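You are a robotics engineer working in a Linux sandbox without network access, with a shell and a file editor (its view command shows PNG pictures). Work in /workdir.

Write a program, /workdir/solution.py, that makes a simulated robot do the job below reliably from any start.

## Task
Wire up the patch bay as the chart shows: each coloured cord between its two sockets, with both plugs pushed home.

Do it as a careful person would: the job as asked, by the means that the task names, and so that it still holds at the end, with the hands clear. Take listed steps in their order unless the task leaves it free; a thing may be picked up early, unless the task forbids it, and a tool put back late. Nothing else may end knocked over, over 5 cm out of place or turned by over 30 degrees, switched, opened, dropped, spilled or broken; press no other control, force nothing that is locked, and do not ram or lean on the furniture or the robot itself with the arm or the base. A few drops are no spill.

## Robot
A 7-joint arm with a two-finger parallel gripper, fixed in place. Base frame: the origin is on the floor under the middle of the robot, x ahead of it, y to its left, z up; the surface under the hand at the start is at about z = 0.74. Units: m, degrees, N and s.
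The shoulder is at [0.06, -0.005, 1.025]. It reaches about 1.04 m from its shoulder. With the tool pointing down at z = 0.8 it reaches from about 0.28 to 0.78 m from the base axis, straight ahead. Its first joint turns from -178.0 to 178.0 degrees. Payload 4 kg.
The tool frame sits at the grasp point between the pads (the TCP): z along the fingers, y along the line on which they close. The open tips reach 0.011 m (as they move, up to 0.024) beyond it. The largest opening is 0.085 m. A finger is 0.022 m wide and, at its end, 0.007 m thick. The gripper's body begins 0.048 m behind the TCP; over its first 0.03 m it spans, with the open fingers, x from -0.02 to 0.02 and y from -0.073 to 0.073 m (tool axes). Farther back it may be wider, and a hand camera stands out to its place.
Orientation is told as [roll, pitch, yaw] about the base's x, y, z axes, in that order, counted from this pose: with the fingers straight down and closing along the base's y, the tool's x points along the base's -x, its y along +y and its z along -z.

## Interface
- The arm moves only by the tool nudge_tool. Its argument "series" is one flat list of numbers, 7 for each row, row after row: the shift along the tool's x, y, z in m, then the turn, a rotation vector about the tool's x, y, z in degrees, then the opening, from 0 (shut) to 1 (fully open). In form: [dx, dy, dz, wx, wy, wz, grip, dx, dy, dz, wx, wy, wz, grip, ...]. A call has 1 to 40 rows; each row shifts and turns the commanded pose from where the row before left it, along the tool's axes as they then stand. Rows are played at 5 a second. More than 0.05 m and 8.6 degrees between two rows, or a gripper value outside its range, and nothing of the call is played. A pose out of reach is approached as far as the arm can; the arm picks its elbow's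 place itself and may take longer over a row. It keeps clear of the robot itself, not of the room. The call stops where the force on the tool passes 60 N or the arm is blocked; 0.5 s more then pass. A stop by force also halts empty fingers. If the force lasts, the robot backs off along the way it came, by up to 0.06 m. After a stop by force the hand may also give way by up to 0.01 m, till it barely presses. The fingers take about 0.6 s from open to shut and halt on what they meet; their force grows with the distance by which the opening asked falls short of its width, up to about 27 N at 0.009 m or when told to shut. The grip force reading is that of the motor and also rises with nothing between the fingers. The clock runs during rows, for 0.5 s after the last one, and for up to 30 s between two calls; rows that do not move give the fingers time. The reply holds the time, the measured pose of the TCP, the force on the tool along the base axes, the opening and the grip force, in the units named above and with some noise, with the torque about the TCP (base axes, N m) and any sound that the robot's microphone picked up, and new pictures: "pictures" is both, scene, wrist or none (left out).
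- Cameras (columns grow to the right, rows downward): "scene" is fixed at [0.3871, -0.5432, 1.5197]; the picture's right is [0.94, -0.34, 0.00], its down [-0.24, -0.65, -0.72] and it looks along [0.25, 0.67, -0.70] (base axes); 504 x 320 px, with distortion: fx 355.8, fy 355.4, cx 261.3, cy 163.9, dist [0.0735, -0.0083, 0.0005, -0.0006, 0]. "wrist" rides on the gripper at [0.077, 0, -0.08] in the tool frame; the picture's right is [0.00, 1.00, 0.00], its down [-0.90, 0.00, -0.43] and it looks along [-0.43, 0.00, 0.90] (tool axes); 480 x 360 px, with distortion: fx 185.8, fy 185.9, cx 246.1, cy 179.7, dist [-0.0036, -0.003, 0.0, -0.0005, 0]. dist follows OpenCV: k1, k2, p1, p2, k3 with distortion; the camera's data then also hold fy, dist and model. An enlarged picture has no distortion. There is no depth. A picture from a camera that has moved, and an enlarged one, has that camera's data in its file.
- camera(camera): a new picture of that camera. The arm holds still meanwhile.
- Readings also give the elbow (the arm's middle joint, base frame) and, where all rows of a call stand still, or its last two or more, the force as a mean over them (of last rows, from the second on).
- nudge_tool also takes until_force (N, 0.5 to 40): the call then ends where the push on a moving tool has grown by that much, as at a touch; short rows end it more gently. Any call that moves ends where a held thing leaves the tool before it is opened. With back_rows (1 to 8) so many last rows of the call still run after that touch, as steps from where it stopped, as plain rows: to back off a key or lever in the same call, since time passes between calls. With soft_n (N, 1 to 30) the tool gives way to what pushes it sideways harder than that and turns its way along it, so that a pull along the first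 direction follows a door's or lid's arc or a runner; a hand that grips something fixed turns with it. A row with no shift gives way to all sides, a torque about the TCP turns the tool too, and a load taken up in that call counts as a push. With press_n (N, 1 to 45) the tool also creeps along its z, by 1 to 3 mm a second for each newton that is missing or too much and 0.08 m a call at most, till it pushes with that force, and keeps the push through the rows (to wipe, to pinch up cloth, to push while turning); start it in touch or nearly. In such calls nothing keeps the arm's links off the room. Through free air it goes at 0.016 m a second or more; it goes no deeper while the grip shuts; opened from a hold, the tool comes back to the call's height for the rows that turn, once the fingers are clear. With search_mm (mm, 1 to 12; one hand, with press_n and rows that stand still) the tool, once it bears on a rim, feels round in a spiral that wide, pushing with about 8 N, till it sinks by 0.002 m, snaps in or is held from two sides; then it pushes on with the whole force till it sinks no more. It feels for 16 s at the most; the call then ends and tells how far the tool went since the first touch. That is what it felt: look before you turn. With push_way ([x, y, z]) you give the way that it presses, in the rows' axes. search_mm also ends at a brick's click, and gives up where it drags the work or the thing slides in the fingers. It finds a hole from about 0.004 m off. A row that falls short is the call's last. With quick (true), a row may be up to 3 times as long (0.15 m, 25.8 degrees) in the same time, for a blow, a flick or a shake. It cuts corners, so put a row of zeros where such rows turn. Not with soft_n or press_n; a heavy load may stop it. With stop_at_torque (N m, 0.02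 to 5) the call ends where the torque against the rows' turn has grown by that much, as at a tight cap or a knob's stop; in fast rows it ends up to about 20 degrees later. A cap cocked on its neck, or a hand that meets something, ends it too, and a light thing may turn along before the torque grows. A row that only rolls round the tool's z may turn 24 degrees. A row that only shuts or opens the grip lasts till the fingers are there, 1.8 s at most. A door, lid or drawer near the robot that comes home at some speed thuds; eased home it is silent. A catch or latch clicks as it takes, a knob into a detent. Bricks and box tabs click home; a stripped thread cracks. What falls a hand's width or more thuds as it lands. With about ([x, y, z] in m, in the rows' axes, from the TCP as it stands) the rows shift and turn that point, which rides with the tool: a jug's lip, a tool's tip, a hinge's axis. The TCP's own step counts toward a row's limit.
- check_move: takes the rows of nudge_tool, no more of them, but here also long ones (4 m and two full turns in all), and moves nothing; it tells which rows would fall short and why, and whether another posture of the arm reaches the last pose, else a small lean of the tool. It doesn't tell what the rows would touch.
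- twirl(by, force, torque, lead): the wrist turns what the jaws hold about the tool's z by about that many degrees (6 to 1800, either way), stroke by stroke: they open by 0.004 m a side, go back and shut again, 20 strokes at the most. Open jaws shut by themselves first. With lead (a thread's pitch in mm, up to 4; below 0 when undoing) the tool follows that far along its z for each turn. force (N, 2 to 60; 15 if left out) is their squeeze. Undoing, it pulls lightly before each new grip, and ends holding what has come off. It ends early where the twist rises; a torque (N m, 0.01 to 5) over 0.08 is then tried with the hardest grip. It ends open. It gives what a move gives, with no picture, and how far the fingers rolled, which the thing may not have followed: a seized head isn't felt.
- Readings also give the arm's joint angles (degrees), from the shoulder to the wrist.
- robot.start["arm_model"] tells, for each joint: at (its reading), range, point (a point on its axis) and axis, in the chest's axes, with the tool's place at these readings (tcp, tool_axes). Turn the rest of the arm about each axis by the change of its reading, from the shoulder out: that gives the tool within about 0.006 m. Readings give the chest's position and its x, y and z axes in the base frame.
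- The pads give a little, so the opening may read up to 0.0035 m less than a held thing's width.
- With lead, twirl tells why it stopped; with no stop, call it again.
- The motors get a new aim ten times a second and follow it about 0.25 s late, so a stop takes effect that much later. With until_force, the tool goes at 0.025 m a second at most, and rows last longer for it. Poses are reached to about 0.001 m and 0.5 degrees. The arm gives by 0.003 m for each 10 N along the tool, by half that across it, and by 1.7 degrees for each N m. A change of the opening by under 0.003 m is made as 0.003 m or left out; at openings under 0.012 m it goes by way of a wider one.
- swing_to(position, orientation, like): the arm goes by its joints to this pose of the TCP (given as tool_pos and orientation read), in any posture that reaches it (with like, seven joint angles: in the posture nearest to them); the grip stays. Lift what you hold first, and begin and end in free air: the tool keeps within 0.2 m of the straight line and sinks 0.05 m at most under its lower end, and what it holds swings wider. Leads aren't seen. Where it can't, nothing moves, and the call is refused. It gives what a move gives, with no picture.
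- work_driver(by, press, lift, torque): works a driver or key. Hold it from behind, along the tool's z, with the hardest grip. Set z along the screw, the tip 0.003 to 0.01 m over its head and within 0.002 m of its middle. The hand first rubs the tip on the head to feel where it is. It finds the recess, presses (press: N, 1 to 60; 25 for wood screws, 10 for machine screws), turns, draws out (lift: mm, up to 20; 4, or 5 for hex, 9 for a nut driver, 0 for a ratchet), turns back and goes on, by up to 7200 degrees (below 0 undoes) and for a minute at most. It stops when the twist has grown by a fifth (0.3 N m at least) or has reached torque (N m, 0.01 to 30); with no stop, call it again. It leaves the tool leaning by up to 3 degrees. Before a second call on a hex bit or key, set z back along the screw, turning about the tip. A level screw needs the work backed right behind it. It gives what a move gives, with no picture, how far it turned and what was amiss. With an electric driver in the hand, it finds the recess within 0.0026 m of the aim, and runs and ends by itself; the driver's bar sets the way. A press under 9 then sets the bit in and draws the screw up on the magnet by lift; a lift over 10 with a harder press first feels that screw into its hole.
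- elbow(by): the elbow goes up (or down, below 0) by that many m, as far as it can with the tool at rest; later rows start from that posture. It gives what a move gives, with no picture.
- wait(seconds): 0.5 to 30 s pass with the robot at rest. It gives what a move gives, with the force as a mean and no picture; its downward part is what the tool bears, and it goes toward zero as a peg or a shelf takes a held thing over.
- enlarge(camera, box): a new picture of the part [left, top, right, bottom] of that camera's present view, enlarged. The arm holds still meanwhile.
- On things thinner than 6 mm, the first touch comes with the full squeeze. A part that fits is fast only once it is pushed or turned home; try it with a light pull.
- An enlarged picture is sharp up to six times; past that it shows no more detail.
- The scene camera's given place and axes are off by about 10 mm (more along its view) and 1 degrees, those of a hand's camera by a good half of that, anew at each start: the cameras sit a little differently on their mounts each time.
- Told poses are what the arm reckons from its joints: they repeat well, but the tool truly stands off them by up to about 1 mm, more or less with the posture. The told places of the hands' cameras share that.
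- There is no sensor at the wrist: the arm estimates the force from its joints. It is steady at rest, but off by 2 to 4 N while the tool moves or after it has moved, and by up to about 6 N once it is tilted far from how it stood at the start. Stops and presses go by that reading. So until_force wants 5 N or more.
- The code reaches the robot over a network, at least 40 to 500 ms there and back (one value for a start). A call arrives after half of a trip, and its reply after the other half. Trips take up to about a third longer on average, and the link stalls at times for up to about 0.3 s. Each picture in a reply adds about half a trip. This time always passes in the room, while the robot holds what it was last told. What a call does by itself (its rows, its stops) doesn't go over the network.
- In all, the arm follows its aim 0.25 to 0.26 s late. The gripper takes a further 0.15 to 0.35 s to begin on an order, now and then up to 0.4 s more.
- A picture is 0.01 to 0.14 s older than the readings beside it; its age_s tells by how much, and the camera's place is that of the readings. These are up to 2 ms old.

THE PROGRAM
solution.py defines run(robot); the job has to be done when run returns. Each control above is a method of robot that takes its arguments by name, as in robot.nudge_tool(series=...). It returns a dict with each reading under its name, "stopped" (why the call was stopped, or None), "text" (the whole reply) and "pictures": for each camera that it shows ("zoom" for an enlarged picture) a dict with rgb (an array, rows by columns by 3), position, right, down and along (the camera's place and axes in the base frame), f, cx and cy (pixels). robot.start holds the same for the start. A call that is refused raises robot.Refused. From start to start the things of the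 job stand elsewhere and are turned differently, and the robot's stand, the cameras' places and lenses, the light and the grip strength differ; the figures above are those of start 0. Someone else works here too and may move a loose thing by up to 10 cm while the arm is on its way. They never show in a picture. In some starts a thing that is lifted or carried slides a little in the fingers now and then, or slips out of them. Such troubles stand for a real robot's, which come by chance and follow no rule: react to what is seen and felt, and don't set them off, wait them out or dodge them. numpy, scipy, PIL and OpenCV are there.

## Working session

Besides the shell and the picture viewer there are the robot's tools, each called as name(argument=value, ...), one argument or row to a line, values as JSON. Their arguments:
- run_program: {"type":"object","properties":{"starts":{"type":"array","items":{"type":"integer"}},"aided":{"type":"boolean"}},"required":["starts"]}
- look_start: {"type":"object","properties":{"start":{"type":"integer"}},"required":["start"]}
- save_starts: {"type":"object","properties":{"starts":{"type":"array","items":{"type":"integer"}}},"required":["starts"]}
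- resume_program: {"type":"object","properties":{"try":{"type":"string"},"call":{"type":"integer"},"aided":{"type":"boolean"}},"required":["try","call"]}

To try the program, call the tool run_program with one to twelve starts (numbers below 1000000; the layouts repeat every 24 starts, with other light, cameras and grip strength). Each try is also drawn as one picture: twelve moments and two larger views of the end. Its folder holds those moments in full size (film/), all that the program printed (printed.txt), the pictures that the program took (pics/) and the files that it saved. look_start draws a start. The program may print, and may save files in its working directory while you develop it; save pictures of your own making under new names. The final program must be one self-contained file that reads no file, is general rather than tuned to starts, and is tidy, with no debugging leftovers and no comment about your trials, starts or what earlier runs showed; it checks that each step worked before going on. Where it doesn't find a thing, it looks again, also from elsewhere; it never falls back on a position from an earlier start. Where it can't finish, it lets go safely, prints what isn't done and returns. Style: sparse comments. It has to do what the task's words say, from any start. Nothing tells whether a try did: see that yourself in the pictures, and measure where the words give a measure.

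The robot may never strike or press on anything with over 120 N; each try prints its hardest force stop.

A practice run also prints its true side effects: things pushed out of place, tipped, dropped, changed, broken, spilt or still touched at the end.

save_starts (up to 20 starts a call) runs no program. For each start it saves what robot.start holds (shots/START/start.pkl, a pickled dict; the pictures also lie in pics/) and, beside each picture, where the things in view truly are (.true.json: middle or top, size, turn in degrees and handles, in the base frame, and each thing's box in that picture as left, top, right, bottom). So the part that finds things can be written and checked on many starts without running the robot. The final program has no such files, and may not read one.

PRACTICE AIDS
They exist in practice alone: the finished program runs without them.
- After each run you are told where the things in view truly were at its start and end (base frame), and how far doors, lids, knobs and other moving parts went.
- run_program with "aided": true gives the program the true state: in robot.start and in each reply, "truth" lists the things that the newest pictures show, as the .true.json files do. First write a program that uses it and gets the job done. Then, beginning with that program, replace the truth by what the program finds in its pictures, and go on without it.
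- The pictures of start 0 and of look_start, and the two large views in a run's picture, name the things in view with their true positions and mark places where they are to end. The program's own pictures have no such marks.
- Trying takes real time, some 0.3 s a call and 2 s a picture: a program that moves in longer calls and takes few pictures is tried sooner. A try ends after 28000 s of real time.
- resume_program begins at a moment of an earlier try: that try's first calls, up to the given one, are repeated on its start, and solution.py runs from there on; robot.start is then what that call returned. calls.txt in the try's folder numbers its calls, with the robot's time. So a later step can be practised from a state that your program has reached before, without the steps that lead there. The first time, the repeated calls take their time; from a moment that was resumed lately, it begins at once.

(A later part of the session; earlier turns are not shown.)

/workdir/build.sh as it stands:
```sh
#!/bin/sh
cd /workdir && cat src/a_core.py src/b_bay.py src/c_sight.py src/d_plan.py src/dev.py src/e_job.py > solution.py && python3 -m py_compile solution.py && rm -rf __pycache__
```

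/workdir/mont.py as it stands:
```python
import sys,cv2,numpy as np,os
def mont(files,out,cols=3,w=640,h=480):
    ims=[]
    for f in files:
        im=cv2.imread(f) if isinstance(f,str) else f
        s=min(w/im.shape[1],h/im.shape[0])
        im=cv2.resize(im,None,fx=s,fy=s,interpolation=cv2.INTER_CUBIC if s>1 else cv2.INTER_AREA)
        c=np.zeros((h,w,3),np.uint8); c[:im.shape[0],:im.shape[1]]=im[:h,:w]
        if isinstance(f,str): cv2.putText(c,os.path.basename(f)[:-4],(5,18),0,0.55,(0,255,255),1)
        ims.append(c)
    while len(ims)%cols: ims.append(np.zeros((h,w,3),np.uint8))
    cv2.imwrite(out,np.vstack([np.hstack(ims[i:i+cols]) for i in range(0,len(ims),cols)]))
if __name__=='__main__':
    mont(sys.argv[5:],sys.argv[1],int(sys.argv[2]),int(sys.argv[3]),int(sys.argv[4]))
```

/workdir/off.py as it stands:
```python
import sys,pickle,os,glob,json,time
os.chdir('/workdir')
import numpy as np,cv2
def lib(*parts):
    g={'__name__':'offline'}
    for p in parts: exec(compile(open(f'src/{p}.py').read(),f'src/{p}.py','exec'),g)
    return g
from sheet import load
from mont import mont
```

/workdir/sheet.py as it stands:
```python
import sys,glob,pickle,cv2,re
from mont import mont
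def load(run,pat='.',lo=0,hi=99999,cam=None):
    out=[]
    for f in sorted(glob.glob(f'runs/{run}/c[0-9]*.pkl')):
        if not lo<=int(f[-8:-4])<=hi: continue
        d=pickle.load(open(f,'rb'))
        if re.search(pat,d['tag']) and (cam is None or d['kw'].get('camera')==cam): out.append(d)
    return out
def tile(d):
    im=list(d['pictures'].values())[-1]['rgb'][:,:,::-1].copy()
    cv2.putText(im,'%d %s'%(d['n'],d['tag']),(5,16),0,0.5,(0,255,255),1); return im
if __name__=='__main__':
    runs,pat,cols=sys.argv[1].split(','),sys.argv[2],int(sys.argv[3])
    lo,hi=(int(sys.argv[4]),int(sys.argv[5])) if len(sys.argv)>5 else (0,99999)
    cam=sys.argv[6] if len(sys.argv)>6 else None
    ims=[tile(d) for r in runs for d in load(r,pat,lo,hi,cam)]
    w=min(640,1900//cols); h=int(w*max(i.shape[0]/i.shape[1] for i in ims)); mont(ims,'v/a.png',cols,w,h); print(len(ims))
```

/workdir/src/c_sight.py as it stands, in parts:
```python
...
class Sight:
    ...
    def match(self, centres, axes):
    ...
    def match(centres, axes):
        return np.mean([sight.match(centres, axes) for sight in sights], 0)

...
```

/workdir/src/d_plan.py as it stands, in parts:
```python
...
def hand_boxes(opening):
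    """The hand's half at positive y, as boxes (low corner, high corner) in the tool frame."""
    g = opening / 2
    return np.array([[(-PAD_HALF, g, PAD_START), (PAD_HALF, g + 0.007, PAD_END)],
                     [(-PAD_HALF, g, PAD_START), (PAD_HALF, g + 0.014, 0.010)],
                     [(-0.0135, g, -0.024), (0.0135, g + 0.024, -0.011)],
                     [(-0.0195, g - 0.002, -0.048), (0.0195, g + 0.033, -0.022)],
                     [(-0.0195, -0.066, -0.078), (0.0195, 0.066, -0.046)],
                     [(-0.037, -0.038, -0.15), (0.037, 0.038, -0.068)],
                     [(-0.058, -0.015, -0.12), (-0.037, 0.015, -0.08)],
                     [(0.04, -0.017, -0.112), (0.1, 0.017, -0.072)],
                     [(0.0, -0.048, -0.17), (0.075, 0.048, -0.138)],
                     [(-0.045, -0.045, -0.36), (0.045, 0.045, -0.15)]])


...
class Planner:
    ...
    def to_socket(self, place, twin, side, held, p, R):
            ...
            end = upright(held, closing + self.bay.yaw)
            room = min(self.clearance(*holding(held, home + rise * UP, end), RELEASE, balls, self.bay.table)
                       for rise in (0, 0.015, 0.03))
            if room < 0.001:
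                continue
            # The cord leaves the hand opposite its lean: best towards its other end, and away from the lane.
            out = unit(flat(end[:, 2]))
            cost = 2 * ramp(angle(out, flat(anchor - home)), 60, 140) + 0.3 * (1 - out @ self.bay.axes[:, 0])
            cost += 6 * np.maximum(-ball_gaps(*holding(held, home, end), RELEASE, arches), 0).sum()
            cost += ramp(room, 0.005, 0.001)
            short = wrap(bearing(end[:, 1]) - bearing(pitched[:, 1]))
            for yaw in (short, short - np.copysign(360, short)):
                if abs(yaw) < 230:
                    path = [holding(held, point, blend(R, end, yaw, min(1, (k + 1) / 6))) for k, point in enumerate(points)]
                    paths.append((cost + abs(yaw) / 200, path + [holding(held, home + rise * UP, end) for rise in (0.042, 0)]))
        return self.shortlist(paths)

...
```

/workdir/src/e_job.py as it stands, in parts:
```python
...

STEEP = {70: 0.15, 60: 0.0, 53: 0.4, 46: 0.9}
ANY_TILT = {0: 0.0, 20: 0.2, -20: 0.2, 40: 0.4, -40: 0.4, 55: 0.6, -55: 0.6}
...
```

```bash
cd /workdir && python3 - <<'E'
s=open('src/d_plan.py').read()
s=s.replace("""[(0.04, -0.017, -0.112), (0.1, 0.017, -0.072)],""","""[(0.04, -0.017, -0.12), (0.088, 0.017, -0.082)],
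                     [(0.088, -0.017, -0.12), (0.102, 0.017, -0.098)],""")
s=s.replace("cost += 6 * np.maximum","cost += 4 * np.maximum")
open('src/d_plan.py','w').write(s)
s=open('src/e_job.py').read()
s=s.replace("STEEP = {70: 0.15, 60: 0.0,","STEEP = {60: 0.0,")
open('src/e_job.py','w').write(s)
E
python3 t_plan.py all | cut -c1-150 | sed 's/zdir \[[^]]*\]//' | grep -v fetch.*cost | awk '/^0/{print; next}{printf "%s%s %s/%s%s | ", substr($1,1,2),$2,$(NF-3),$(NF-16),($(NF-6)=="True"?"S":""); if($1=="pink"&&$2=="B")print ""}'; ./build.sh
```

```text
0.578 0.236
reA -105/35 | reB 135/24 | blA 119/35 | blB -75/15 | grA -105/35S | grB 180/15 | yeA -105/34 | yeB -59/15S | whA 90/34 | whB -75/15 | orA 180/34 | orB -90/15 | puA -105/35 | puB 90/15 | piA 90/29 | piB -90/27 | 
0.633 0.03
reA -105/35 | reB 105/24 | blA 105/35 | blB -75/15 | grA -105/35 | grB 90/15 | yeA -105/34 | yeB 90/15S | whA 90/34 | whB -75/15 | orA 90/34 | orB -90/15 | puA -105/35 | puB 90/15 | piA 90/34 | piB -90/27 | 
0.633 0.2
reA -105/35 | reB 135/24 | blA 119/35 | blB -75/15 | grA -105/35 | grB 180/15 | yeA -105/34 | yeB -75/15 | whA 90/34 | whB -75/15 | orA 180/34 | orB -90/15 | puA -105/35 | puB 90/15 | piA 90/34 | piB -90/27 | 
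0.57 0.03
reA -105/35 | reB 105/24 | blA 105/30 | blB -75/15 | grA -105/31 | grB 90/15 | yeA -105/29 | yeB 90/15 | whA 90/29 | whB -75/15 | orA 90/29 | orB -90/15 | puA -105/30 | puB 90/15 | piA 90/34 | piB -90/27 | 
```

run_program(
  starts=[0,4,19,23],
  aided=true,
)

```text
start 0: the program ran to its end; ended at 1776 s after 718 calls; force stops 1, the hardest at 60 N; side effects: none; picture: runs/012_start0/film.png
truly, at the start (base frame, m): orange patch cord middle [0.539, -0.129, 0.752]; orange jack plug middle [0.522, -0.011, 0.756], turned -179.0 degrees; orange jack plug middle [0.556, -0.011, 0.756], turned -180.0 degrees; green patch cord middle [0.539, 0.589, 0.752]; green jack plug middle [0.522, 0.471, 0.756], turned 0.0 degrees; green jack plug middle [0.556, 0.471, 0.756], turned -1.0 degrees; red patch cord middle [0.613, 0.589, 0.752]; red jack plug middle [0.596, 0.471, 0.756], turned -1.0 degrees; red jack plug middle [0.63, 0.471, 0.756], turned -180.0 degrees; white patch cord middle [0.687, 0.589, 0.752]; white jack plug middle [0.67, 0.471, 0.756], turned 0.0 degrees; white jack plug middle [0.704, 0.471, 0.756], turned -1.0 degrees; purple patch cord middle [0.761, 0.589, 0.752]; purple jack plug middle [0.744, 0.471, 0.756], turned -1.0 degrees; purple jack plug middle [0.778, 0.471, 0.756], turned -180.0 degrees; blue patch cord middle [0.613, -0.129, 0.752]
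truly, at the end (base frame, m): orange patch cord middle [0.628, 0.278, 0.842]; orange jack plug middle [0.603, 0.179, 0.792], turned 57.0 degrees; orange jack plug middle [0.552, 0.331, 0.792], turned 21.0 degrees; green patch cord middle [0.634, 0.235, 0.802]; green jack plug middle [0.551, 0.217, 0.792], turned -85.0 degrees; green jack plug middle [0.663, 0.32, 0.747], turned -150.0 degrees; red patch cord middle [0.554, 0.348, 0.816]; red jack plug middle [0.552, 0.293, 0.792], turned -82.0 degrees; red jack plug middle [0.604, 0.369, 0.792], turned -161.0 degrees; white patch cord middle [0.625, 0.268, 0.845]; white jack plug middle [0.552, 0.255, 0.793], turned 117.0 degrees; white jack plug middle [0.604, 0.217, 0.796], turned -54.0 degrees; purple patch cord middle [0.623, 0.105, 0.838]; purple jack plug middle [0.55, 0.103, 0.792], turned -120.0 degrees; purple jack plug middle [0.603, 0.141, 0.792], turned -71.0 degrees; blue patch cord middle [0.604, 0.4, 0.821]
blue the plug has moved
blue the plug has moved
blue the plug has moved
green the plug has moved
purple the fingers met something beside the plug
purple the fingers met something beside the plug
purple the way was blocked
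16 seated; least score 0.01, most proud 22.0

start 4: the program ran to its end; ended at 1654 s after 649 calls; force stops 0; side effects: none; picture: runs/012_start4/film.png
truly, at the start (base frame, m): orange patch cord middle [0.589, -0.329, 0.752]; orange jack plug middle [0.572, -0.211, 0.756], turned -179.0 degrees; orange jack plug middle [0.606, -0.211, 0.756], turned -180.0 degrees; green patch cord middle [0.589, 0.389, 0.752]; green jack plug middle [0.572, 0.271, 0.756], turned 0.0 degrees; green jack plug middle [0.606, 0.271, 0.756], turned -1.0 degrees; red patch cord middle [0.663, 0.389, 0.752]; red jack plug middle [0.646, 0.271, 0.756], turned 0.0 degrees; red jack plug middle [0.68, 0.271, 0.756], turned -180.0 degrees; white patch cord middle [0.737, 0.389, 0.752]; white jack plug middle [0.72, 0.271, 0.756], turned 0.0 degrees; white jack plug middle [0.754, 0.271, 0.756], turned -1.0 degrees; purple patch cord middle [0.811, 0.389, 0.752]; purple jack plug middle [0.794, 0.271, 0.756], turned -1.0 degrees; purple jack plug middle [0.828, 0.271, 0.756], turned -180.0 degrees; blue patch cord middle [0.663, -0.329, 0.752]
truly, at the end (base frame, m): orange patch cord middle [0.61, 0.05, 0.873]; orange jack plug middle [0.582, 0.128, 0.792], turned -114.0 degrees; orange jack plug middle [0.633, -0.025, 0.792], turned -38.0 degrees; green patch cord middle [0.642, 0.029, 0.816]; green jack plug middle [0.581, 0.014, 0.792], turned -89.0 degrees; green jack plug middle [0.634, 0.089, 0.793], turned 113.0 degrees; red patch cord middle [0.691, 0.15, 0.807]; red jack plug middle [0.635, 0.165, 0.792], turned 37.0 degrees; red jack plug middle [0.608, 0.101, 0.793], turned -29.0 degrees; white patch cord middle [0.657, 0.06, 0.847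]; white jack plug middle [0.582, 0.052, 0.792], turned 114.0 degrees; white jack plug middle [0.633, 0.013, 0.792], turned -58.0 degrees; purple patch cord middle [0.647, -0.113, 0.819]; purple jack plug middle [0.58, -0.1, 0.792], turned -85.0 degrees; purple jack plug middle [0.633, -0.064, 0.811], turned -161.0 degrees; blue patch cord middle [0.659, 0.178, 0.831]
purple the fingers met something beside the plug
16 seated; least score 0.02, most proud 22.0

start 19: the program ran to its end; ended at 1480 s after 609 calls; force stops 0; side effects: none; picture: runs/012_start19/film.png
truly, at the start (base frame, m): orange patch cord middle [0.592, -0.198, 0.752]; orange jack plug middle [0.571, -0.08, 0.756], turned -177.0 degrees; orange jack plug middle [0.605, -0.079, 0.756], turned -178.0 degrees; green patch cord middle [0.589, 0.539, 0.752]; green jack plug middle [0.572, 0.421, 0.756], turned 0.0 degrees; green jack plug middle [0.606, 0.421, 0.756], turned -1.0 degrees; red patch cord middle [0.663, 0.539, 0.752]; red jack plug middle [0.646, 0.421, 0.756], turned -1.0 degrees; red jack plug middle [0.68, 0.421, 0.756], turned -180.0 degrees; white patch cord middle [0.737, 0.539, 0.752]; white jack plug middle [0.72, 0.421, 0.756], turned 0.0 degrees; white jack plug middle [0.754, 0.421, 0.756], turned -1.0 degrees; purple patch cord middle [0.811, 0.539, 0.752]; purple jack plug middle [0.794, 0.421, 0.756], turned -1.0 degrees; purple jack plug middle [0.828, 0.421, 0.756], turned -180.0 degrees; blue patch cord middle [0.667, -0.195, 0.752]
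truly, at the end (base frame, m): orange patch cord middle [0.674, 0.211, 0.853]; orange jack plug middle [0.659, 0.12, 0.792], turned 144.0 degrees; orange jack plug middle [0.607, 0.271, 0.792], turned 63.0 degrees; green patch cord middle [0.584, 0.221, 0.827]; green jack plug middle [0.607, 0.157, 0.792], turned -92.0 degrees; green jack plug middle [0.659, 0.234, 0.792], turned -69.0 degrees; red patch cord middle [0.608, 0.288, 0.815]; red jack plug middle [0.607, 0.233, 0.792], turned -96.0 degrees; red jack plug middle [0.658, 0.31, 0.792], turned -178.0 degrees; white patch cord middle [0.682, 0.208, 0.843]; white jack plug middle [0.607, 0.196, 0.792], turned 120.0 degrees; white jack plug middle [0.659, 0.158, 0.792], turned -56.0 degrees; purple patch cord middle [0.654, 0.011, 0.813]; purple jack plug middle [0.608, 0.043, 0.792], turned -99.0 degrees; purple jack plug middle [0.66, 0.081, 0.793], turned 155.0 degrees; blue patch cord middle [0.662, 0.34, 0.856]
16 seated; least score 0.36, most proud 8.5

start 23: the program ran to its end; ended at 1970 s after 822 calls; force stops 1, the hardest at 60 N; side effects: none; picture: runs/012_start23/film.png
truly, at the start (base frame, m): orange patch cord middle [0.541, -0.332, 0.752]; orange jack plug middle [0.527, -0.213, 0.756], turned 180.0 degrees; orange jack plug middle [0.561, -0.214, 0.756], turned 179.0 degrees; green patch cord middle [0.535, 0.386, 0.752]; green jack plug middle [0.52, 0.268, 0.756], turned 1.0 degrees; green jack plug middle [0.554, 0.268, 0.756], turned 0.0 degrees; red patch cord middle [0.608, 0.388, 0.752]; red jack plug middle [0.594, 0.269, 0.756], turned 1.0 degrees; red jack plug middle [0.628, 0.27, 0.756], turned -179.0 degrees; white patch cord middle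 [0.683, 0.389, 0.752]; white jack plug middle [0.668, 0.271, 0.756], turned 1.0 degrees; white jack plug middle [0.702, 0.272, 0.756], turned 0.0 degrees; purple patch cord middle [0.756, 0.391, 0.752]; purple jack plug middle [0.742, 0.272, 0.756], turned 1.0 degrees; purple jack plug middle [0.776, 0.273, 0.756], turned -179.0 degrees; blue patch cord middle [0.615, -0.333, 0.752]
truly, at the end (base frame, m): orange patch cord middle [0.63, 0.058, 0.856]; orange jack plug middle [0.601, -0.029, 0.792], turned 50.0 degrees; orange jack plug middle [0.558, 0.126, 0.792], turned -67.0 degrees; green patch cord middle [0.616, 0.022, 0.826]; green jack plug middle [0.551, 0.012, 0.792], turned -91.0 degrees; green jack plug middle [0.607, 0.085, 0.792], turned -160.0 degrees; red patch cord middle [0.618, 0.097, 0.817]; red jack plug middle [0.612, 0.161, 0.792], turned 89.0 degrees; red jack plug middle [0.555, 0.088, 0.792], turned -133.0 degrees; white patch cord middle [0.63, 0.049, 0.839]; white jack plug middle [0.553, 0.05, 0.792], turned 115.0 degrees; white jack plug middle [0.603, 0.009, 0.792], turned -60.0 degrees; purple patch cord middle [0.54, -0.037, 0.835]; purple jack plug middle [0.544, -0.102, 0.792], turned -83.0 degrees; purple jack plug middle [0.598, -0.067, 0.792], turned 80.0 degrees; blue patch cord middle [0.631, 0.179, 0.82]
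red the fingers met something beside the plug
red the fingers met something beside the plug
red the fingers met something beside the plug
orange the fingers met something beside the plug
orange the fingers met something beside the plug
orange the plug slipped out of the fingers
orange there is no clear grasp
orange the fingers met something beside the plug
pink the fingers closed to 0.0000 m
pink the fingers met something beside the plug
16 seated; least score 0.22, most proud 15.0
```

```bash
cd /workdir && for s in 0 4 19 23; do echo "--- $s"; grep -E "^(==|lean|pushed|standing|TROUBLE|HOOKED|bay|BAY|FINAL)" runs/012_start$s/log.txt | sed 's/twin.*laid//; s/  */ /g' | tr '\n' ';' | sed 's/;==/\n==/g' | grep -v "False$" | cut -c1-330; echo; tail -2 runs/012_start$s/log.txt | cut -c1-100; grep real runs/012_start$s/log.txt | tail -1 | grep -o "real.*" | cut -c1-20; done; python3 sheet.py 012_start0,012_start4,012_start19,012_start23 'final|scene end' 4
```

```text
--- 0
== red (0, 2) True;bay 0.96 [-1. -0.] 0.0;bay 0.6 [0. 1.] 0.0;lean -105 30;pushed 25 [-0.2 0.6 4.7] ;pushed 45 [ 0. 1. -6.6] snap
== red (1, 0) False;bay 0.84 [-1. -1.] 0.0;bay 0.83 [0. 0.] 0.0;lean 135 37;pushed 25 [-0.6 0.3 0.3] snap
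== blue (0, 0) True;bay 0.74 [-0. -1.] 0.0;bay 0.82 [0. 0.] 0.0;lean 120 30;pushed 25 [-0.6 0.7 -0.9] snap
== blue (1, 1) False;bay 0.75 [0. 0.] 0.0;TROUBLE the plug has moved
== blue (1, 1) False;bay 0.78 [0. 0.] 0.0;TROUBLE the plug has moved
== blue (1, 1) False;bay 0.79 [0. 0.] 0.0;TROUBLE the plug has moved
== blue (1, 1) False;bay 0.8 [-1. -0.] 0.0;bay 0.34 [0. 1.] 0.0;lean -75 37;pushed 25 [-11.9 20.6 -7.4] ;pushed 45 [-11.8 20.6 -7.5] ;standing 0.11 0.0117
== green (0, 4) True;bay 0.86 [0. 0.] 0.0;bay 0.64 [0. 0.] 0.0;lean -105 37;pushed 25 [-0.4 -3.3 14.1] ;pushed 45 [-0.8 -4.4 -6.9] snap
== green (1, 2) False;bay 0.73 [-0. -1.] 0.0;TROUBLE the plug has moved
== green (1, 2) False;bay 0.81 [0. 0.] 0.0
== green (1, 2) True;bay 0.75 [-1. -0.] 0.0;bay 0.82 [1. 0.] 0.0;lean 180 30;pushed 25 [ 2.8 0.6 22.2] ;pushed 45 [ 3.3 2.9 -7.4] ;standing 0.0 0.006
== yellow (0, 5) True;bay 0.8 [0. 0.] 0.0;bay 0.77 [0. 1.] 0.0;lean -105 30;pushed 25 [ 0.1 0.3 -0.3] snap
== yellow (1, 3) False;bay 0.74 [-1. -0.] 0.0
== yellow (1, 3) True;bay 0.7 [0. 0.] 0.0;bay 0.51 [0. 1.] 0.0;lean -60 37;pushed 25 [ 1.1 -0.7 -1.3] snap
== white (0, 3) True;bay 0.71 [-1. -0.] 0.0;bay 0.63 [0. 0.] 0.0;lean 90 30;pushed 25 [ 0. 0.5 -0.2] snap
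== white (1, 4) False;bay 0.66 [0. 0.] 0.0;bay 0.62 [0. 0.] 0.0;lean -75 30;pushed 25 [ 1.3 -3.7 3.7] ;pushed 45 [ 1.2 -3.9 -2.6] ;standing 0.26 0.013
== orange (0, 1) True;bay 0.54 [-0. -1.] 0.0;bay 0.7 [0. 0.] 0.0;lean 180 30;pushed 25 [-2.1 0. -2.5] snap
== orange (1, 5) False;bay 0.38 [-1. 0.] -0.5;bay 0.45 [0. 1.] 0.0;lean -105 37;pushed 25 [ 1.5 2.3 -2.4] snap
== purple (0, 7) True;bay 0.59 [0. 0.] 0.0;bay 0.61 [0. 1.] 0.0;lean -135 30;pushed 25 [-0.2 -0.4 0.4] snap
== purple (1, 6) False;bay 0.56 [0. 0.] 0.0;TROUBLE the fingers met something beside the plug
== purple (1, 6) False;bay 0.66 [-1. -0.] 0.0;TROUBLE the fingers met something beside the plug
== purple (1, 6) False;bay 0.65 [0. 0.] 0.0;TROUBLE the way was blocked
== purple (1, 6) False;bay 0.58 [0. 0.] 0.0;bay 0.3 [0. 0.] 0.0;lean 90 37;pushed 25 [0.6 0.3 1.7] snap
== pink (0, 6) True;bay 0.57 [-1. -0.] 0.0;bay 0.33 [-0. -1.] 0.0;lean 90 30;pushed 25 [0.2 0.4 1.3] ;pushed 45 [ 0.1 0.5 -7.8] snap
== pink (1, 7) False;bay 0.52 [-0. -1.] 0.0
== pink (1, 7) True;bay 0.48 [0. 0.] 0.0;bay 0.46 [0. 1.] 0.0;lean -90 37;pushed 25 [-0.1 -1.7 0.7] snap;bay 0.64 [0. 0.] 0.0;bay 0.61 [0. 0.] 0.0;bay 0.61 [1. 0.] 0.0;FINAL {(0, 2): (0.68, 1.5), (1, 0): (0.62, 1.5), (0, 0): (0.68, 1.5), (1, 1): (0.09, -2.5), (0, 4): (0.75, 1.5), (1, 2): (0.01, 22.0), (0, 5): (0.71, 0.5), (1, 3)

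FINAL {(0, 2): (0.68, 1.5), (1, 0): (0.62, 1.5), (0, 0): (0.68, 1.5), (1, 1): (0.09, -2.5), (0, 4): 
  #718 enlarge picture scene end
real 1/3284 stops so
--- 4
== red (0, 2) True;bay 0.93 [1. 0.] 0.0;bay 0.45 [-0. 1.] 0.5;lean -106 37;pushed 25 [-1.2 14.8 5.3] ;pushed 45 [-1.1 17.5 -6.8] ;standing 0.23 0.0095
== red (1, 0) False;bay 0.7 [-1. -0.] 0.0;bay 0.91 [0. 0.] 0.0;lean 104 30;pushed 25 [ 0.1 0.9 13.3] ;pushed 45 [-0. 1.1 2.3] snap
== blue (0, 0) True;bay 0.53 [-1. 1.] 0.5;bay 0.82 [-1. -0.] 0.0;lean 104 30;pushed 25 [ 0.5 0.1 10.5] ;pushed 45 [ 0.2 -0.3 -0.8] snap
== blue (1, 1) False;bay 0.63 [0. 0.] 0.0;bay 0.29 [-1. 1.] 0.0;lean -76 37;pushed 25 [ 0.4 -0. 1.3] ;pushed 45 [ 0.7 -0.7 0.5] ;standing 0.24 0.0095
== green (0, 4) True;bay 0.83 [ 0. -1.] 0.0;bay 0.67 [0. 0.] 0.0;lean -106 30;pushed 25 [ 0. -0.3 0.4] snap
== green (1, 2) False;bay 0.79 [-1. -0.] 0.0;bay 0.53 [0. 0.] 0.5;lean 89 44;pushed 25 [ 0.1 1. -3.6] snap
== yellow (0, 5) True;bay 0.76 [ 2. -0.] 0.0;bay 0.69 [0. 0.] 0.0;lean -106 30;pushed 25 [ 0.2 -0.2 -0.8] snap
== yellow (1, 3) False;bay 0.79 [-1. -0.] 0.0
== yellow (1, 3) True;bay 0.74 [-1. -0.] 0.0;bay 0.64 [ 0. -1.] 0.0;lean 89 30;pushed 25 [-0.1 2.7 22.8] ;pushed 45 [ 0.1 2.8 22.6] ;standing 0.58 0.0195;pushed 45 [ 0. -2.7 -6.7] ;standing 0.4 0.0205
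== white (0, 3) True;bay 0.74 [-1. 1.] 0.0;bay 0.6 [0. 0.] 0.0;lean 89 30;pushed 25 [0.4 0.3 0.5] snap
== white (1, 4) False;bay 0.72 [1. 0.] 0.0;bay 0.49 [-1. -0.] 0.0;lean -76 37;pushed 25 [ 0.8 -1.8 0.7] snap
== orange (0, 1) True;bay 0.52 [-1. 1.] 0.0;bay 0.63 [0. 0.] 0.0;lean 89 30;pushed 25 [0.2 0.6 2.2] snap
== orange (1, 5) False;bay 0.55 [0. 0.] 0.0;bay 0.41 [-1. 1.] 0.0;lean -106 44;pushed 25 [ 0.8 1.2 -0.4] snap
== purple (0, 7) True;bay 0.54 [1. 0.] 0.0;bay 0.56 [-0. 1.] 0.0;lean -106 30;pushed 25 [ 0.2 -0.6 0.5] snap
== purple (1, 6) False;bay 0.62 [-1. -0.] 0.0;TROUBLE the fingers met something beside the plug
== purple (1, 6) False;bay 0.63 [-1. -0.] 0.0;bay 0.16 [0. 0.] 0.5;lean 89 37;pushed 25 [ 1.2 0.2 18.2] ;pushed 45 [ 1.3 1.1 15.9] ;standing 0.22 0.021;pushed 45 [ 0.6 0.3 -6.2] ;standing 0.23 0.018
== pink (0, 6) True;bay 0.62 [-1. -0.] 0.0;bay 0.27 [0. 0.] 0.0;lean 89 30;pushed 25 [0.4 0.7 2.1] snap
== pink (1, 7) False;bay 0.49 [1. 0.] 0.0
== pink (1, 7) True;bay 0.42 [ 1. -1.] 0.0;bay 0.41 [-0. 1.] 0.0;lean -106 37;pushed 25 [ 0.4 -0.2 -4.9] ;pushed 45 [ 0.3 -0.5 -6.1] ;standing 0.83 0.0095;pushed 45 [-0.5 0.9 -7.5] ;standing 0.85 0.0095;pushed 45 [ 0.2 0.4 -7.4] ;standing 0.86 0.0095;bay 0.65 [0. 0.] 0.0;bay 0.59 [0. 0.] 0.0;bay 0.6 [0. 0.] 0.0;FINAL {(0, 2): (0

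FINAL {(0, 2): (0.02, 22.0), (1, 0): (0.68, 1.0), (0, 0): (0.67, 1.0), (1, 1): (0.75, 3.0), (0, 4): 
  #649 enlarge picture scene end
real 1/3415 
--- 19
== red (0, 2) True;bay 0.9 [-1. -0.] 0.0;bay 0.56 [0. 1.] 0.0;lean -104 30;pushed 25 [ 1.1 -0.2 1. ] snap
== red (1, 0) False;bay 0.72 [0. 0.] 0.0;bay 0.91 [-0. -1.] 0.0;lean 121 37;pushed 25 [ 1.4 -0.2 4.6] snap
== blue (0, 0) True;bay 0.66 [0. 1.] 0.0;bay 0.81 [-0. -1.] 0.0;lean 121 30;pushed 25 [ 1.5 -0.7 5.7] ;pushed 45 [ 1.8 -0.6 0.2] snap
== blue (1, 1) False;bay 0.83 [-1. -0.] 0.0;bay 0.24 [-1. 0.] -0.5;lean -74 44;pushed 25 [ 1.3 -0.5 15.6] ;pushed 45 [ 1.1 1.3 -3.8] snap
== green (0, 4) True;bay 0.79 [-1. -0.] 0.0;bay 0.68 [0. 1.] 0.0;lean -104 30;pushed 25 [ 1. -0.3 1.6] snap
== green (1, 2) False;bay 0.69 [0. 0.] 0.0;bay 0.75 [0. 0.] 0.0;lean -179 30;pushed 25 [-0.5 -0.4 6.1] ;pushed 45 [-0.5 -0.5 -1.8] snap;HOOKED 0
== yellow (0, 5) True;bay 0.71 [-1. -0.] 0.0;bay 0.73 [0. 1.] 0.0;lean -104 30;pushed 25 [ 1.4 -0.6 -0. ] snap
== yellow (1, 3) False;bay 0.69 [-1. 1.] 0.0
== yellow (1, 3) True;bay 0.68 [0. 1.] 0.0;bay 0.57 [ 1. -1.] 0.0;lean 166 37;pushed 25 [ 0.5 -0.4 -2. ] snap
== white (0, 3) True;bay 0.65 [-1. 1.] 0.0;bay 0.59 [-0. -1.] 0.0;lean 91 30;pushed 25 [ 1. -0.7 10.8] ;pushed 45 [ 1.3 -1.3 -1. ] snap
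== white (1, 4) False;bay 0.66 [-1. 1.] 0.0;bay 0.43 [-1. 1.] 0.0;lean -74 44;pushed 25 [ 1.3 -0.5 0. ] snap
== orange (0, 1) True;bay 0.51 [-1. 1.] 0.0;bay 0.64 [0. 0.] 0.0;lean -179 30;pushed 25 [ 2.5 -0.2 9. ] ;pushed 45 [ 2.1 -0.5 -1.7] snap
== orange (1, 5) False;bay 0.39 [-1. 1.] -0.5;bay 0.39 [0. 0.] 0.0;lean -104 37;pushed 25 [ 1.1 -0. -2.9] snap
== purple (0, 7) True;bay 0.44 [0. 0.] -0.5;bay 0.55 [0. 0.] 0.0;lean -104 30;pushed 25 [1.3 0. 1.1] snap
== purple (1, 6) False;bay 0.54 [-1. 1.] 0.0;bay 0.29 [-1. -0.] 0.0;lean 91 30;pushed 25 [ 1. -0.9 -1.8] ;pushed 45 [ 1.4 -0.8 -4.2] snap
== pink (0, 6) True;bay 0.54 [-1. 1.] 0.0;bay 0.3 [-0. -1.] 0.0;lean 91 30;pushed 25 [ 1.2 -0.2 -0.6] snap;HOOKED 0;HOOKED 1;HOOKED 2;HOOKED 3
== pink (1, 7) False;bay 0.5 [-2. 0.] -0.5
== pink (1, 7) True;bay 0.35 [-2. 0.] -0.5;bay 0.43 [-2. 0.] -0.5;BAY MOVED;lean -89 37;pushed 25 [ 1.5 -0.9 6.7] ;pushed 45 [ 1.6 -1.1 -1.9] snap;bay 0.58 [-0. -1.] 0.0;bay 0.52 [-0. -1.] 0.0;bay 0.55 [-0. -1.] 0.0;FINAL {(0, 2): (0.49, 1.5), (1, 0): (0.65, 3.0), (0, 0): (0.7, 2.0), (1, 1): (0.63, 2.0), (0, 4): (0.66, 1.5), (1,

FINAL {(0, 2): (0.49, 1.5), (1, 0): (0.65, 3.0), (0, 0): (0.7, 2.0), (1, 1): (0.63, 2.0), (0, 4): (0
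  #609 enlarge picture scene end
real 1/2993 
--- 23
== red (0, 2) True;bay 0.82 [ 4. -1.] 0.0;bay 0.52 [-1. -0.] 0.5;lean -109 37;pushed 25 [ 0.2 -0.7 15.2] ;pushed 45 [ 0.5 -0.7 2.2] snap
== red (1, 0) False;bay 0.49 [-4. -1.] 0.5;TROUBLE the fingers met something beside the plug
== red (1, 0) False;bay 0.53 [-4. -1.] 0.0;TROUBLE the fingers met something beside the plug
== red (1, 0) False;bay 0.52 [-4. -1.] 0.5;TROUBLE the fingers met something beside the plug
== red (1, 0) False;bay 0.52 [-4. -1.] 0.0
== red (1, 0) True;bay 0.45 [-4. -1.] 0.5;bay 0.74 [-1. 1.] 0.0;lean 116 37;pushed 25 [-1.5 0.3 -0.7] snap
== blue (0, 0) True;bay 0.43 [-7. -1.] 0.0;BAY MOVED;bay 0.61 [4. 1.] -0.5;BAY MOVED;lean 101 30;pushed 25 [ 0.6 -1.6 -1.3] snap
== blue (1, 1) False;bay 0.79 [4. 1.] 0.5;bay 0.26 [1. 1.] 1.0;lean -79 44;pushed 25 [ 0.9 -0.9 19.2] ;pushed 45 [ 0.8 2. -4.4] snap
== green (0, 4) True;bay 0.71 [ 8. -1.] 0.5;BAY MOVED;bay 0.71 [-4. 2.] 0.0;BAY MOVED;lean -109 30;pushed 25 [-0.6 -3.8 1.6] snap
== green (1, 2) False;bay 0.58 [-4. -2.] 0.0;bay 0.63 [-1. -1.] 0.0;lean 86 37;pushed 25 [-1.3 -4.6 14.1] ;pushed 45 [-1.3 -5.4 1.9] snap
== yellow (0, 5) True;bay 0.59 [ 4. -2.] 0.0;bay 0.73 [ 1. -0.] 0.0;lean -109 30;pushed 25 [ 0.5 -4.3 0.6] snap
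== yellow (1, 3) False;bay 0.62 [-4. -2.] 0.0
== yellow (1, 3) True;bay 0.58 [-4. -2.] 0.0;bay 0.63 [-1. -1.] 0.0;lean 86 30;pushed 25 [ 0.8 -0. 21.7] ;pushed 45 [ 1.1 -0. 21.3] ;standing 0.44 0.021;pushed 45 [-0.6 0.1 -6.7] ;standing 0.0 0.018
== white (0, 3) True;bay 0.54 [-4. -2.] 0.0;bay 0.48 [-1. -1.] 0.0;lean 86 37;pushed 25 [-0.8 -1.5 -1.3] snap;HOOKED 0
== white (1, 4) False;bay 0.67 [4. 0.] 0.0;bay 0.46 [-2. -0.] 0.5;BAY MOVED;lean -79 44;pushed 25 [ 2.1 -4.1 -5.8] snap
== orange (0, 1) True;bay 0.39 [-4. -1.] -0.5;bay 0.53 [-0. -1.] -0.5;lean 87 37;pushed 25 [ 1.3 -0.3 8.5] ;pushed 45 [ 0.8 -0.3 -6.1] snap
== orange (1, 5) False;bay 0.62 [ 4. -0.] -0.5;TROUBLE the fingers met something beside the plug
== orange (1, 5) False;bay 0.63 [ 4. -1.] -0.5;TROUBLE the fingers met something beside the plug;HOOKED 0
== orange (1, 5) False;bay 0.64 [ 3. -1.] -0.5;TROUBLE the plug slipped out of the fingers
== orange (1, 5) False;bay 0.59 [ 2. -2.] -0.5;TROUBLE there is no clear grasp
== orange (1, 5) False;bay 0.47 [2. 1.] -0.5;TROUBLE the fingers met something beside the plug
== orange (1, 5) False;bay 0.44 [ 2. -1.] -1.0
== orange (1, 5) True;bay 0.64 [ 4. -2.1] -1.0;BAY MOVED;bay 0.54 [-1. 3.] 0.0;BAY MOVED;lean -109 30;pushed 25 [ 0.3 -2.6 2.6] snap
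== purple (0, 7) True;bay 0.41 [ 4.1 -2.9] 1.0;BAY MOVED;bay 0.55 [-3. 2.] -0.5;BAY MOVED;lean -108 30;pushed 25 [-1. -3.5 12.4] ;pushed 45 [-0.8 -3.2 0.6] snap
== purple (1, 6) False;bay 0.52 [-4. -2.] -0.5
== purple (1, 6) True;bay 0.51 [-4. -2.] -0.5;bay 0.5 [-1. 1.] -0.5;lean -79 37;pushed 25 [-1.2 -0.7 13.3] ;pushed 45 [-1.2 0. 0.7] snap
== pink (0, 6) True;bay 0.5 [-4. -2.] -0.5;bay 0.21 [0. 0.] 0.0;lean 86 37;pushed 25 [-0.6 -1.5 3.6] ;pushed 45 [-0.7 -1.5 -1.1] snap;HOOKED 0;HOOKED 1;HOOKED 2;HOOKED 3
== pink (1, 7) False;bay 0.34 [ 4. -1.] 0.0;TROUBLE the fingers closed to 0.0000 m
== pink (1, 7) False;bay 0.4 [ 3. -1.] -0.5;TROUBLE the fingers met something beside the plug
== pink (1, 7) False;bay 0.4 [ 3. -1.] 0.0
== pink (1, 7) True;bay 0.29 [ 4. -2.] 0.0;bay 0.42 [-1. 1.] -0.5;lean -94 44;pushed 25 [-0.7 -2.8 11.8] ;pushed 45 [-0.6 -2.5 -3.4] snap;bay 0.53 [-4. -1.] -0.5;BAY MOVED;bay 0.45 [ 2. -0.] 0.0;bay 0.49 [4. 0.] 0.5;BAY MOVED;FINAL {(0, 2): (0.69, 0.5), (1, 0): (0.72, 0.5), (0, 0): (0.72, 1.0), (1, 1): (0.44, 0.0), (0, 4): (0.42

FINAL {(0, 2): (0.69, 0.5), (1, 0): (0.72, 0.5), (0, 0): (0.72, 1.0), (1, 1): (0.44, 0.0), (0, 4): (
  #822 enlarge picture scene end
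real 1/3889 stops so
16
```

View /workdir/v/a.png

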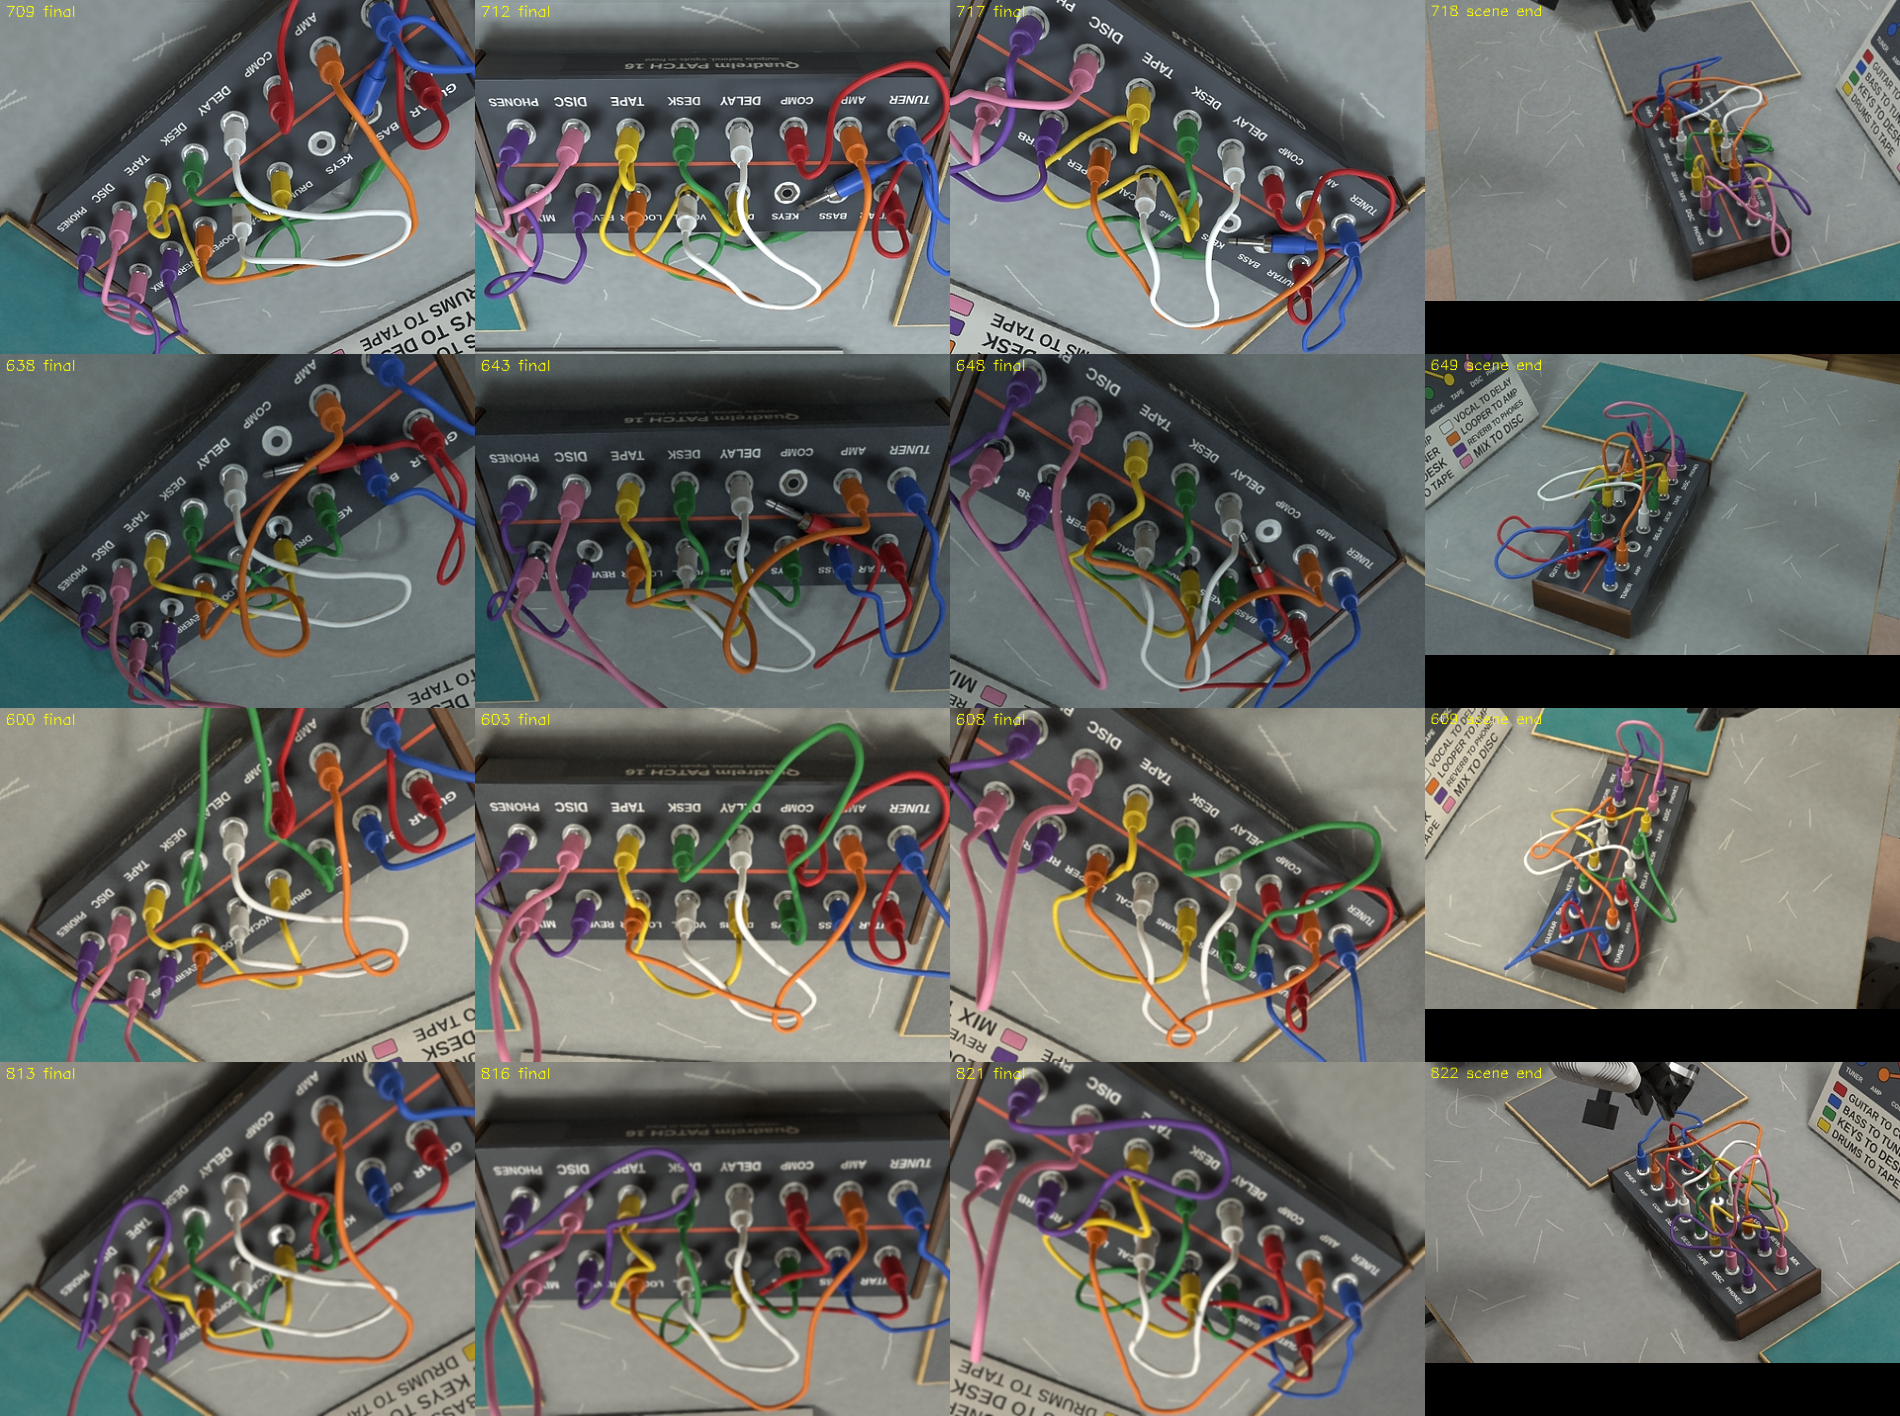

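```bash
cd /workdir && cat > seg.py <<'E'
import sys,re
run,lo,hi=sys.argv[1],int(sys.argv[2]),int(sys.argv[3])
n=0
for l in open(f'/workdir/runs/{run}/log.txt'):
    m=re.match(r'  #(\d+)',l)
    if m: n=int(m.group(1))
    if lo<=n<=hi and 'picture' not in l and not l.startswith('STATE'):
        l=re.sub(r' q=\[[^]]*\] real \S+','',l) if len(sys.argv)<5 else l
        print(l.rstrip().replace('the tool went since the first touch','went').replace('it sank and bears again, or is held from two sides','SANK').replace('stopped in ','').replace(', ',',')[:220])
E
for s in 0 4 23; do echo $s; grep -E "picture hover" runs/012_start$s/log.txt | awk '{printf "%s:%s ",$1,$5}'; echo; done; grep -h "in hand" runs/012_start*/log.txt | awk 'NR%1==0' | python3 -c "
import sys,re,numpy as np
E=[]
for l in sys.stdin:
    v=[float(x) for x in re.findall(r'-?\d+\.?\d*',l)]
    if abs(v[8])+abs(v[9])+abs(v[10])>6 or abs(v[3]-v[7])>4: print(l.strip())
    E.append(v)
print(len(E))"
```

```text
0
#58:red #82:red #120:blue #186:blue #234:green #287:green #329:yellow #369:yellow #409:white #433:white #475:orange #502:orange #544:purple #617:purple #655:pink #696:pink 
4
#60:red #90:red #129:blue #154:blue #195:green #219:green #261:yellow #303:yellow #357:white #381:white #420:orange #445:orange #484:purple #522:purple #569:pink #610:pink 
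23
#57:red #137:red #176:blue #201:blue #240:green #263:green #306:yellow #348:yellow #396:white #426:white #470:orange #583:orange #621:purple #663:purple #706:pink #798:pink 
in hand: believed [ 4.   0.  19.6] -20 true [ 5.2  8.8 19.1] -20 tip err [-23.9  -9.9  -0.1] z 0.797
in hand: believed [-6.7 -0.  18.3] 60 true [-6.2 -2.8 18.9] 61 tip err [5.6 1.2 0.7] z 0.788
in hand: believed [ 6.4 -0.  20. ] 127 true [-0.8  0.7 30.2] 127 tip err [-0.6 12.6  0.4] z 0.787
in hand: believed [ 6.4 -0.  20. ] 127 true [-1.5  0.5 30.5] 127 tip err [ 0.3 -0.1 13.1] z 0.823
in hand: believed [ 1.8 -0.  17.3] 0 true [ 3.   0.9 18.9] -9 tip err [ 0.6 -0.2 -6.1] z 0.788
in hand: believed [-6.4 -0.  18.6] 60 true [-7.7  1.  12.2] 67 tip err [-1.3  6.6  3.9] z 0.788
in hand: believed [-6.4 -0.  18.6] 60 true [-7.8 -0.7 12.8] 66 tip err [-3.6 -1.3 -6.1] z 0.841
in hand: believed [ 3.5 -0.  14.3] 120 true [ 5.3  5.4 11.8] 108 tip err [-16.4 -10.7  -0.9] z 0.8
in hand: believed [ 3.5 -0.  14.3] 120 true [ 7.5  0.  11.3] 119 tip err [-0.8 -2.8 -4.6] z 0.84
in hand: believed [-6.  -0.  19.6] 53 true [ 2.4 -5.5 16.5] 87 tip err [-18.  -14.7   1.7] z 0.796
in hand: believed [-6.  -0.  19.6] 53 true [-5.7  1.3 19. ] 51 tip err [-2.8  2.8 -0.6] z 0.836
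in hand: believed [ 6.7  0.  21. ] 127 true [ 3.5  0.  25.7] 128 tip err [ 0.1 -0.5  5.7] z 0.829
in hand: believed [-5.3 -0.  16.5] 60 true [-9.9  5.9 21.3] 37 tip err [11.9 16.4 -1.1] z 0.795
in hand: believed [-6.9  0.  18.3] 60 true [-5.8 -3.  17.7] 62 tip err [-12.    1.1   0.1] z 0.787
in hand: believed [ 2.2 -0.  17.4] 134 true [-1.5  9.5 19.2] 121 tip err [-11.6 -25.4  -0.3] z 0.799
in hand: believed [ 2.8  0.  15.9] 127 true [ 4.6  4.9 15.1] 134 tip err [  5.7 -10.5  -2.4] z 0.799
in hand: believed [-6.5  0.  18.3] 60 true [-5.5 -3.2 19.7] 58 tip err [ 6.7  2.4 -1.6] z 0.788
in hand: believed [ 3.8  0.  14.7] 120 true [ 6.9 -1.6 11.3] 126 tip err [ 0.7  5.9 -3.5] z 0.799
in hand: believed [ 3.8  0.  14.7] 120 true [ 6.1  0.1 11.3] 119 tip err [ 0.5  1.5 -4.1] z 0.839
in hand: believed [ 6.6 -0.  20.1] 127 true [ 2.8 -1.3 23.6] 126 tip err [-2.8  5.6 -0.1] z 0.787
in hand: believed [ 6.6 -0.  20.1] 127 true [ 3.7 -1.5 25.5] 127 tip err [ 1.  -1.4  6. ] z 0.829
in hand: believed [ 3.3 -0.  21.1] -20 true [ 5.3  4.  20.7] -29 tip err [ 2.9  6.9 -7.4] z 0.788
in hand: believed [-6.9 -0.  18.6] 60 true [-6.8  2.2 22.4] 60 tip err [ 2.1 -2.4  3.3] z 0.831
in hand: believed [-2.8  0.  16.1] 53 true [ 3.7  4.5 17.8] 50 tip err [13.   5.8 -0.6] z 0.798
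in hand: believed [-2.8  0.  16.1] 53 true [ 1.9 -0.2 15.8] 50 tip err [ 0.7 -6.3  2.5] z 0.832
in hand: believed [ 3.5  0.  17.9] 134 true [ 2.8  3.6 17.2] 110 tip err [-16.1 -14.6   9.2] z 0.799
in hand: believed [ 3.5  0.  17.9] 134 true [10.   1.5 20. ] 139 tip err [ 8.2 -0.7 -4. ] z 0.838
in hand: believed [-2.8 -0.  18.1] 40 true [-1.8 -2.7 14.2] 112 tip err [-56.2  -0.9   4.7] z 0.799
in hand: believed [ 4.1 -0.  20.4] -20 true [ 4.1  0.4 20.4] -20 tip err [ 5.6 -1.3  0.1] z 0.796
in hand: believed [-7.  -0.  18.6] 60 true [-7.   1.6 22.7] 60 tip err [ 0.3 -2.4  3.5] z 0.831
in hand: believed [ 2.1 -0.  16. ] 0 true [ 7.1  9.9 10.2] 27 tip err [-1.4 25.2  9.2] z 0.798
in hand: believed [-6.2 -0.  19.9] 53 true [ 1.6 10.9 26.4] 65 tip err [20.5 23.8  3.7] z 0.788
in hand: believed [-6.2 -0.  19.9] 53 true [-5.7 -0.8 22.3] 53 tip err [ 5.2 -0.1  1.8] z 0.833
in hand: believed [ 7.1 -0.  20.7] 127 true [ 1.7 -4.1 20. ] 121 tip err [-8.6 -4.2  0.3] z 0.789
in hand: believed [ 7.1 -0.  20.7] 127 true [ 1.6 -1.4 19.5] 124 tip err [-3.2  4.1  2. ] z 0.833
in hand: believed [-7. -0. 18.] 60 true [-5.1  0.2 22.1] 60 tip err [-2.6 -3.8  0.4] z 0.787
in hand: believed [ 0.4  0.  18.5] 134 true [ 3.2  1.9 15.4] 129 tip err [-7.3 -1.3 -0.6] z 0.797
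in hand: believed [ 0.4  0.  18.5] 134 true [ 5.3  0.4 16.4] 135 tip err [-0.3  1.7 -4.9] z 0.839
in hand: believed [-4.3  0.  20.8] -160 true [-5.9  4.  19.4] -160 tip err [ 8.6 -0.  -0.9] z 0.796
in hand: believed [-6.3 -0.  18.3] 60 true [-4.8 -2.1 18.8] 62 tip err [-5.  -1.3  0.6] z 0.788
in hand: believed [ 3.7  0.  15.6] 127 true [-0.9  6.7 17.2] 117 tip err [ -5.9 -14.6  -1.1] z 0.8
in hand: believed [ 1.2 -0.  17.3] 134 true [-0.7  4.8 17.9] 140 tip err [ 7.5 -9.4 -1.6] z 0.799
in hand: believed [ 2.9  0.  17.1] 127 true [ 6.9 -5.3 20.6] 151 tip err [ 9.1 20.9 -3.2] z 0.797
in hand: believed [ 2.9  0.  17.1] 127 true [ 3.7  1.3 16.1] 120 tip err [-1.3  6.4 -1.7] z 0.837
104
```

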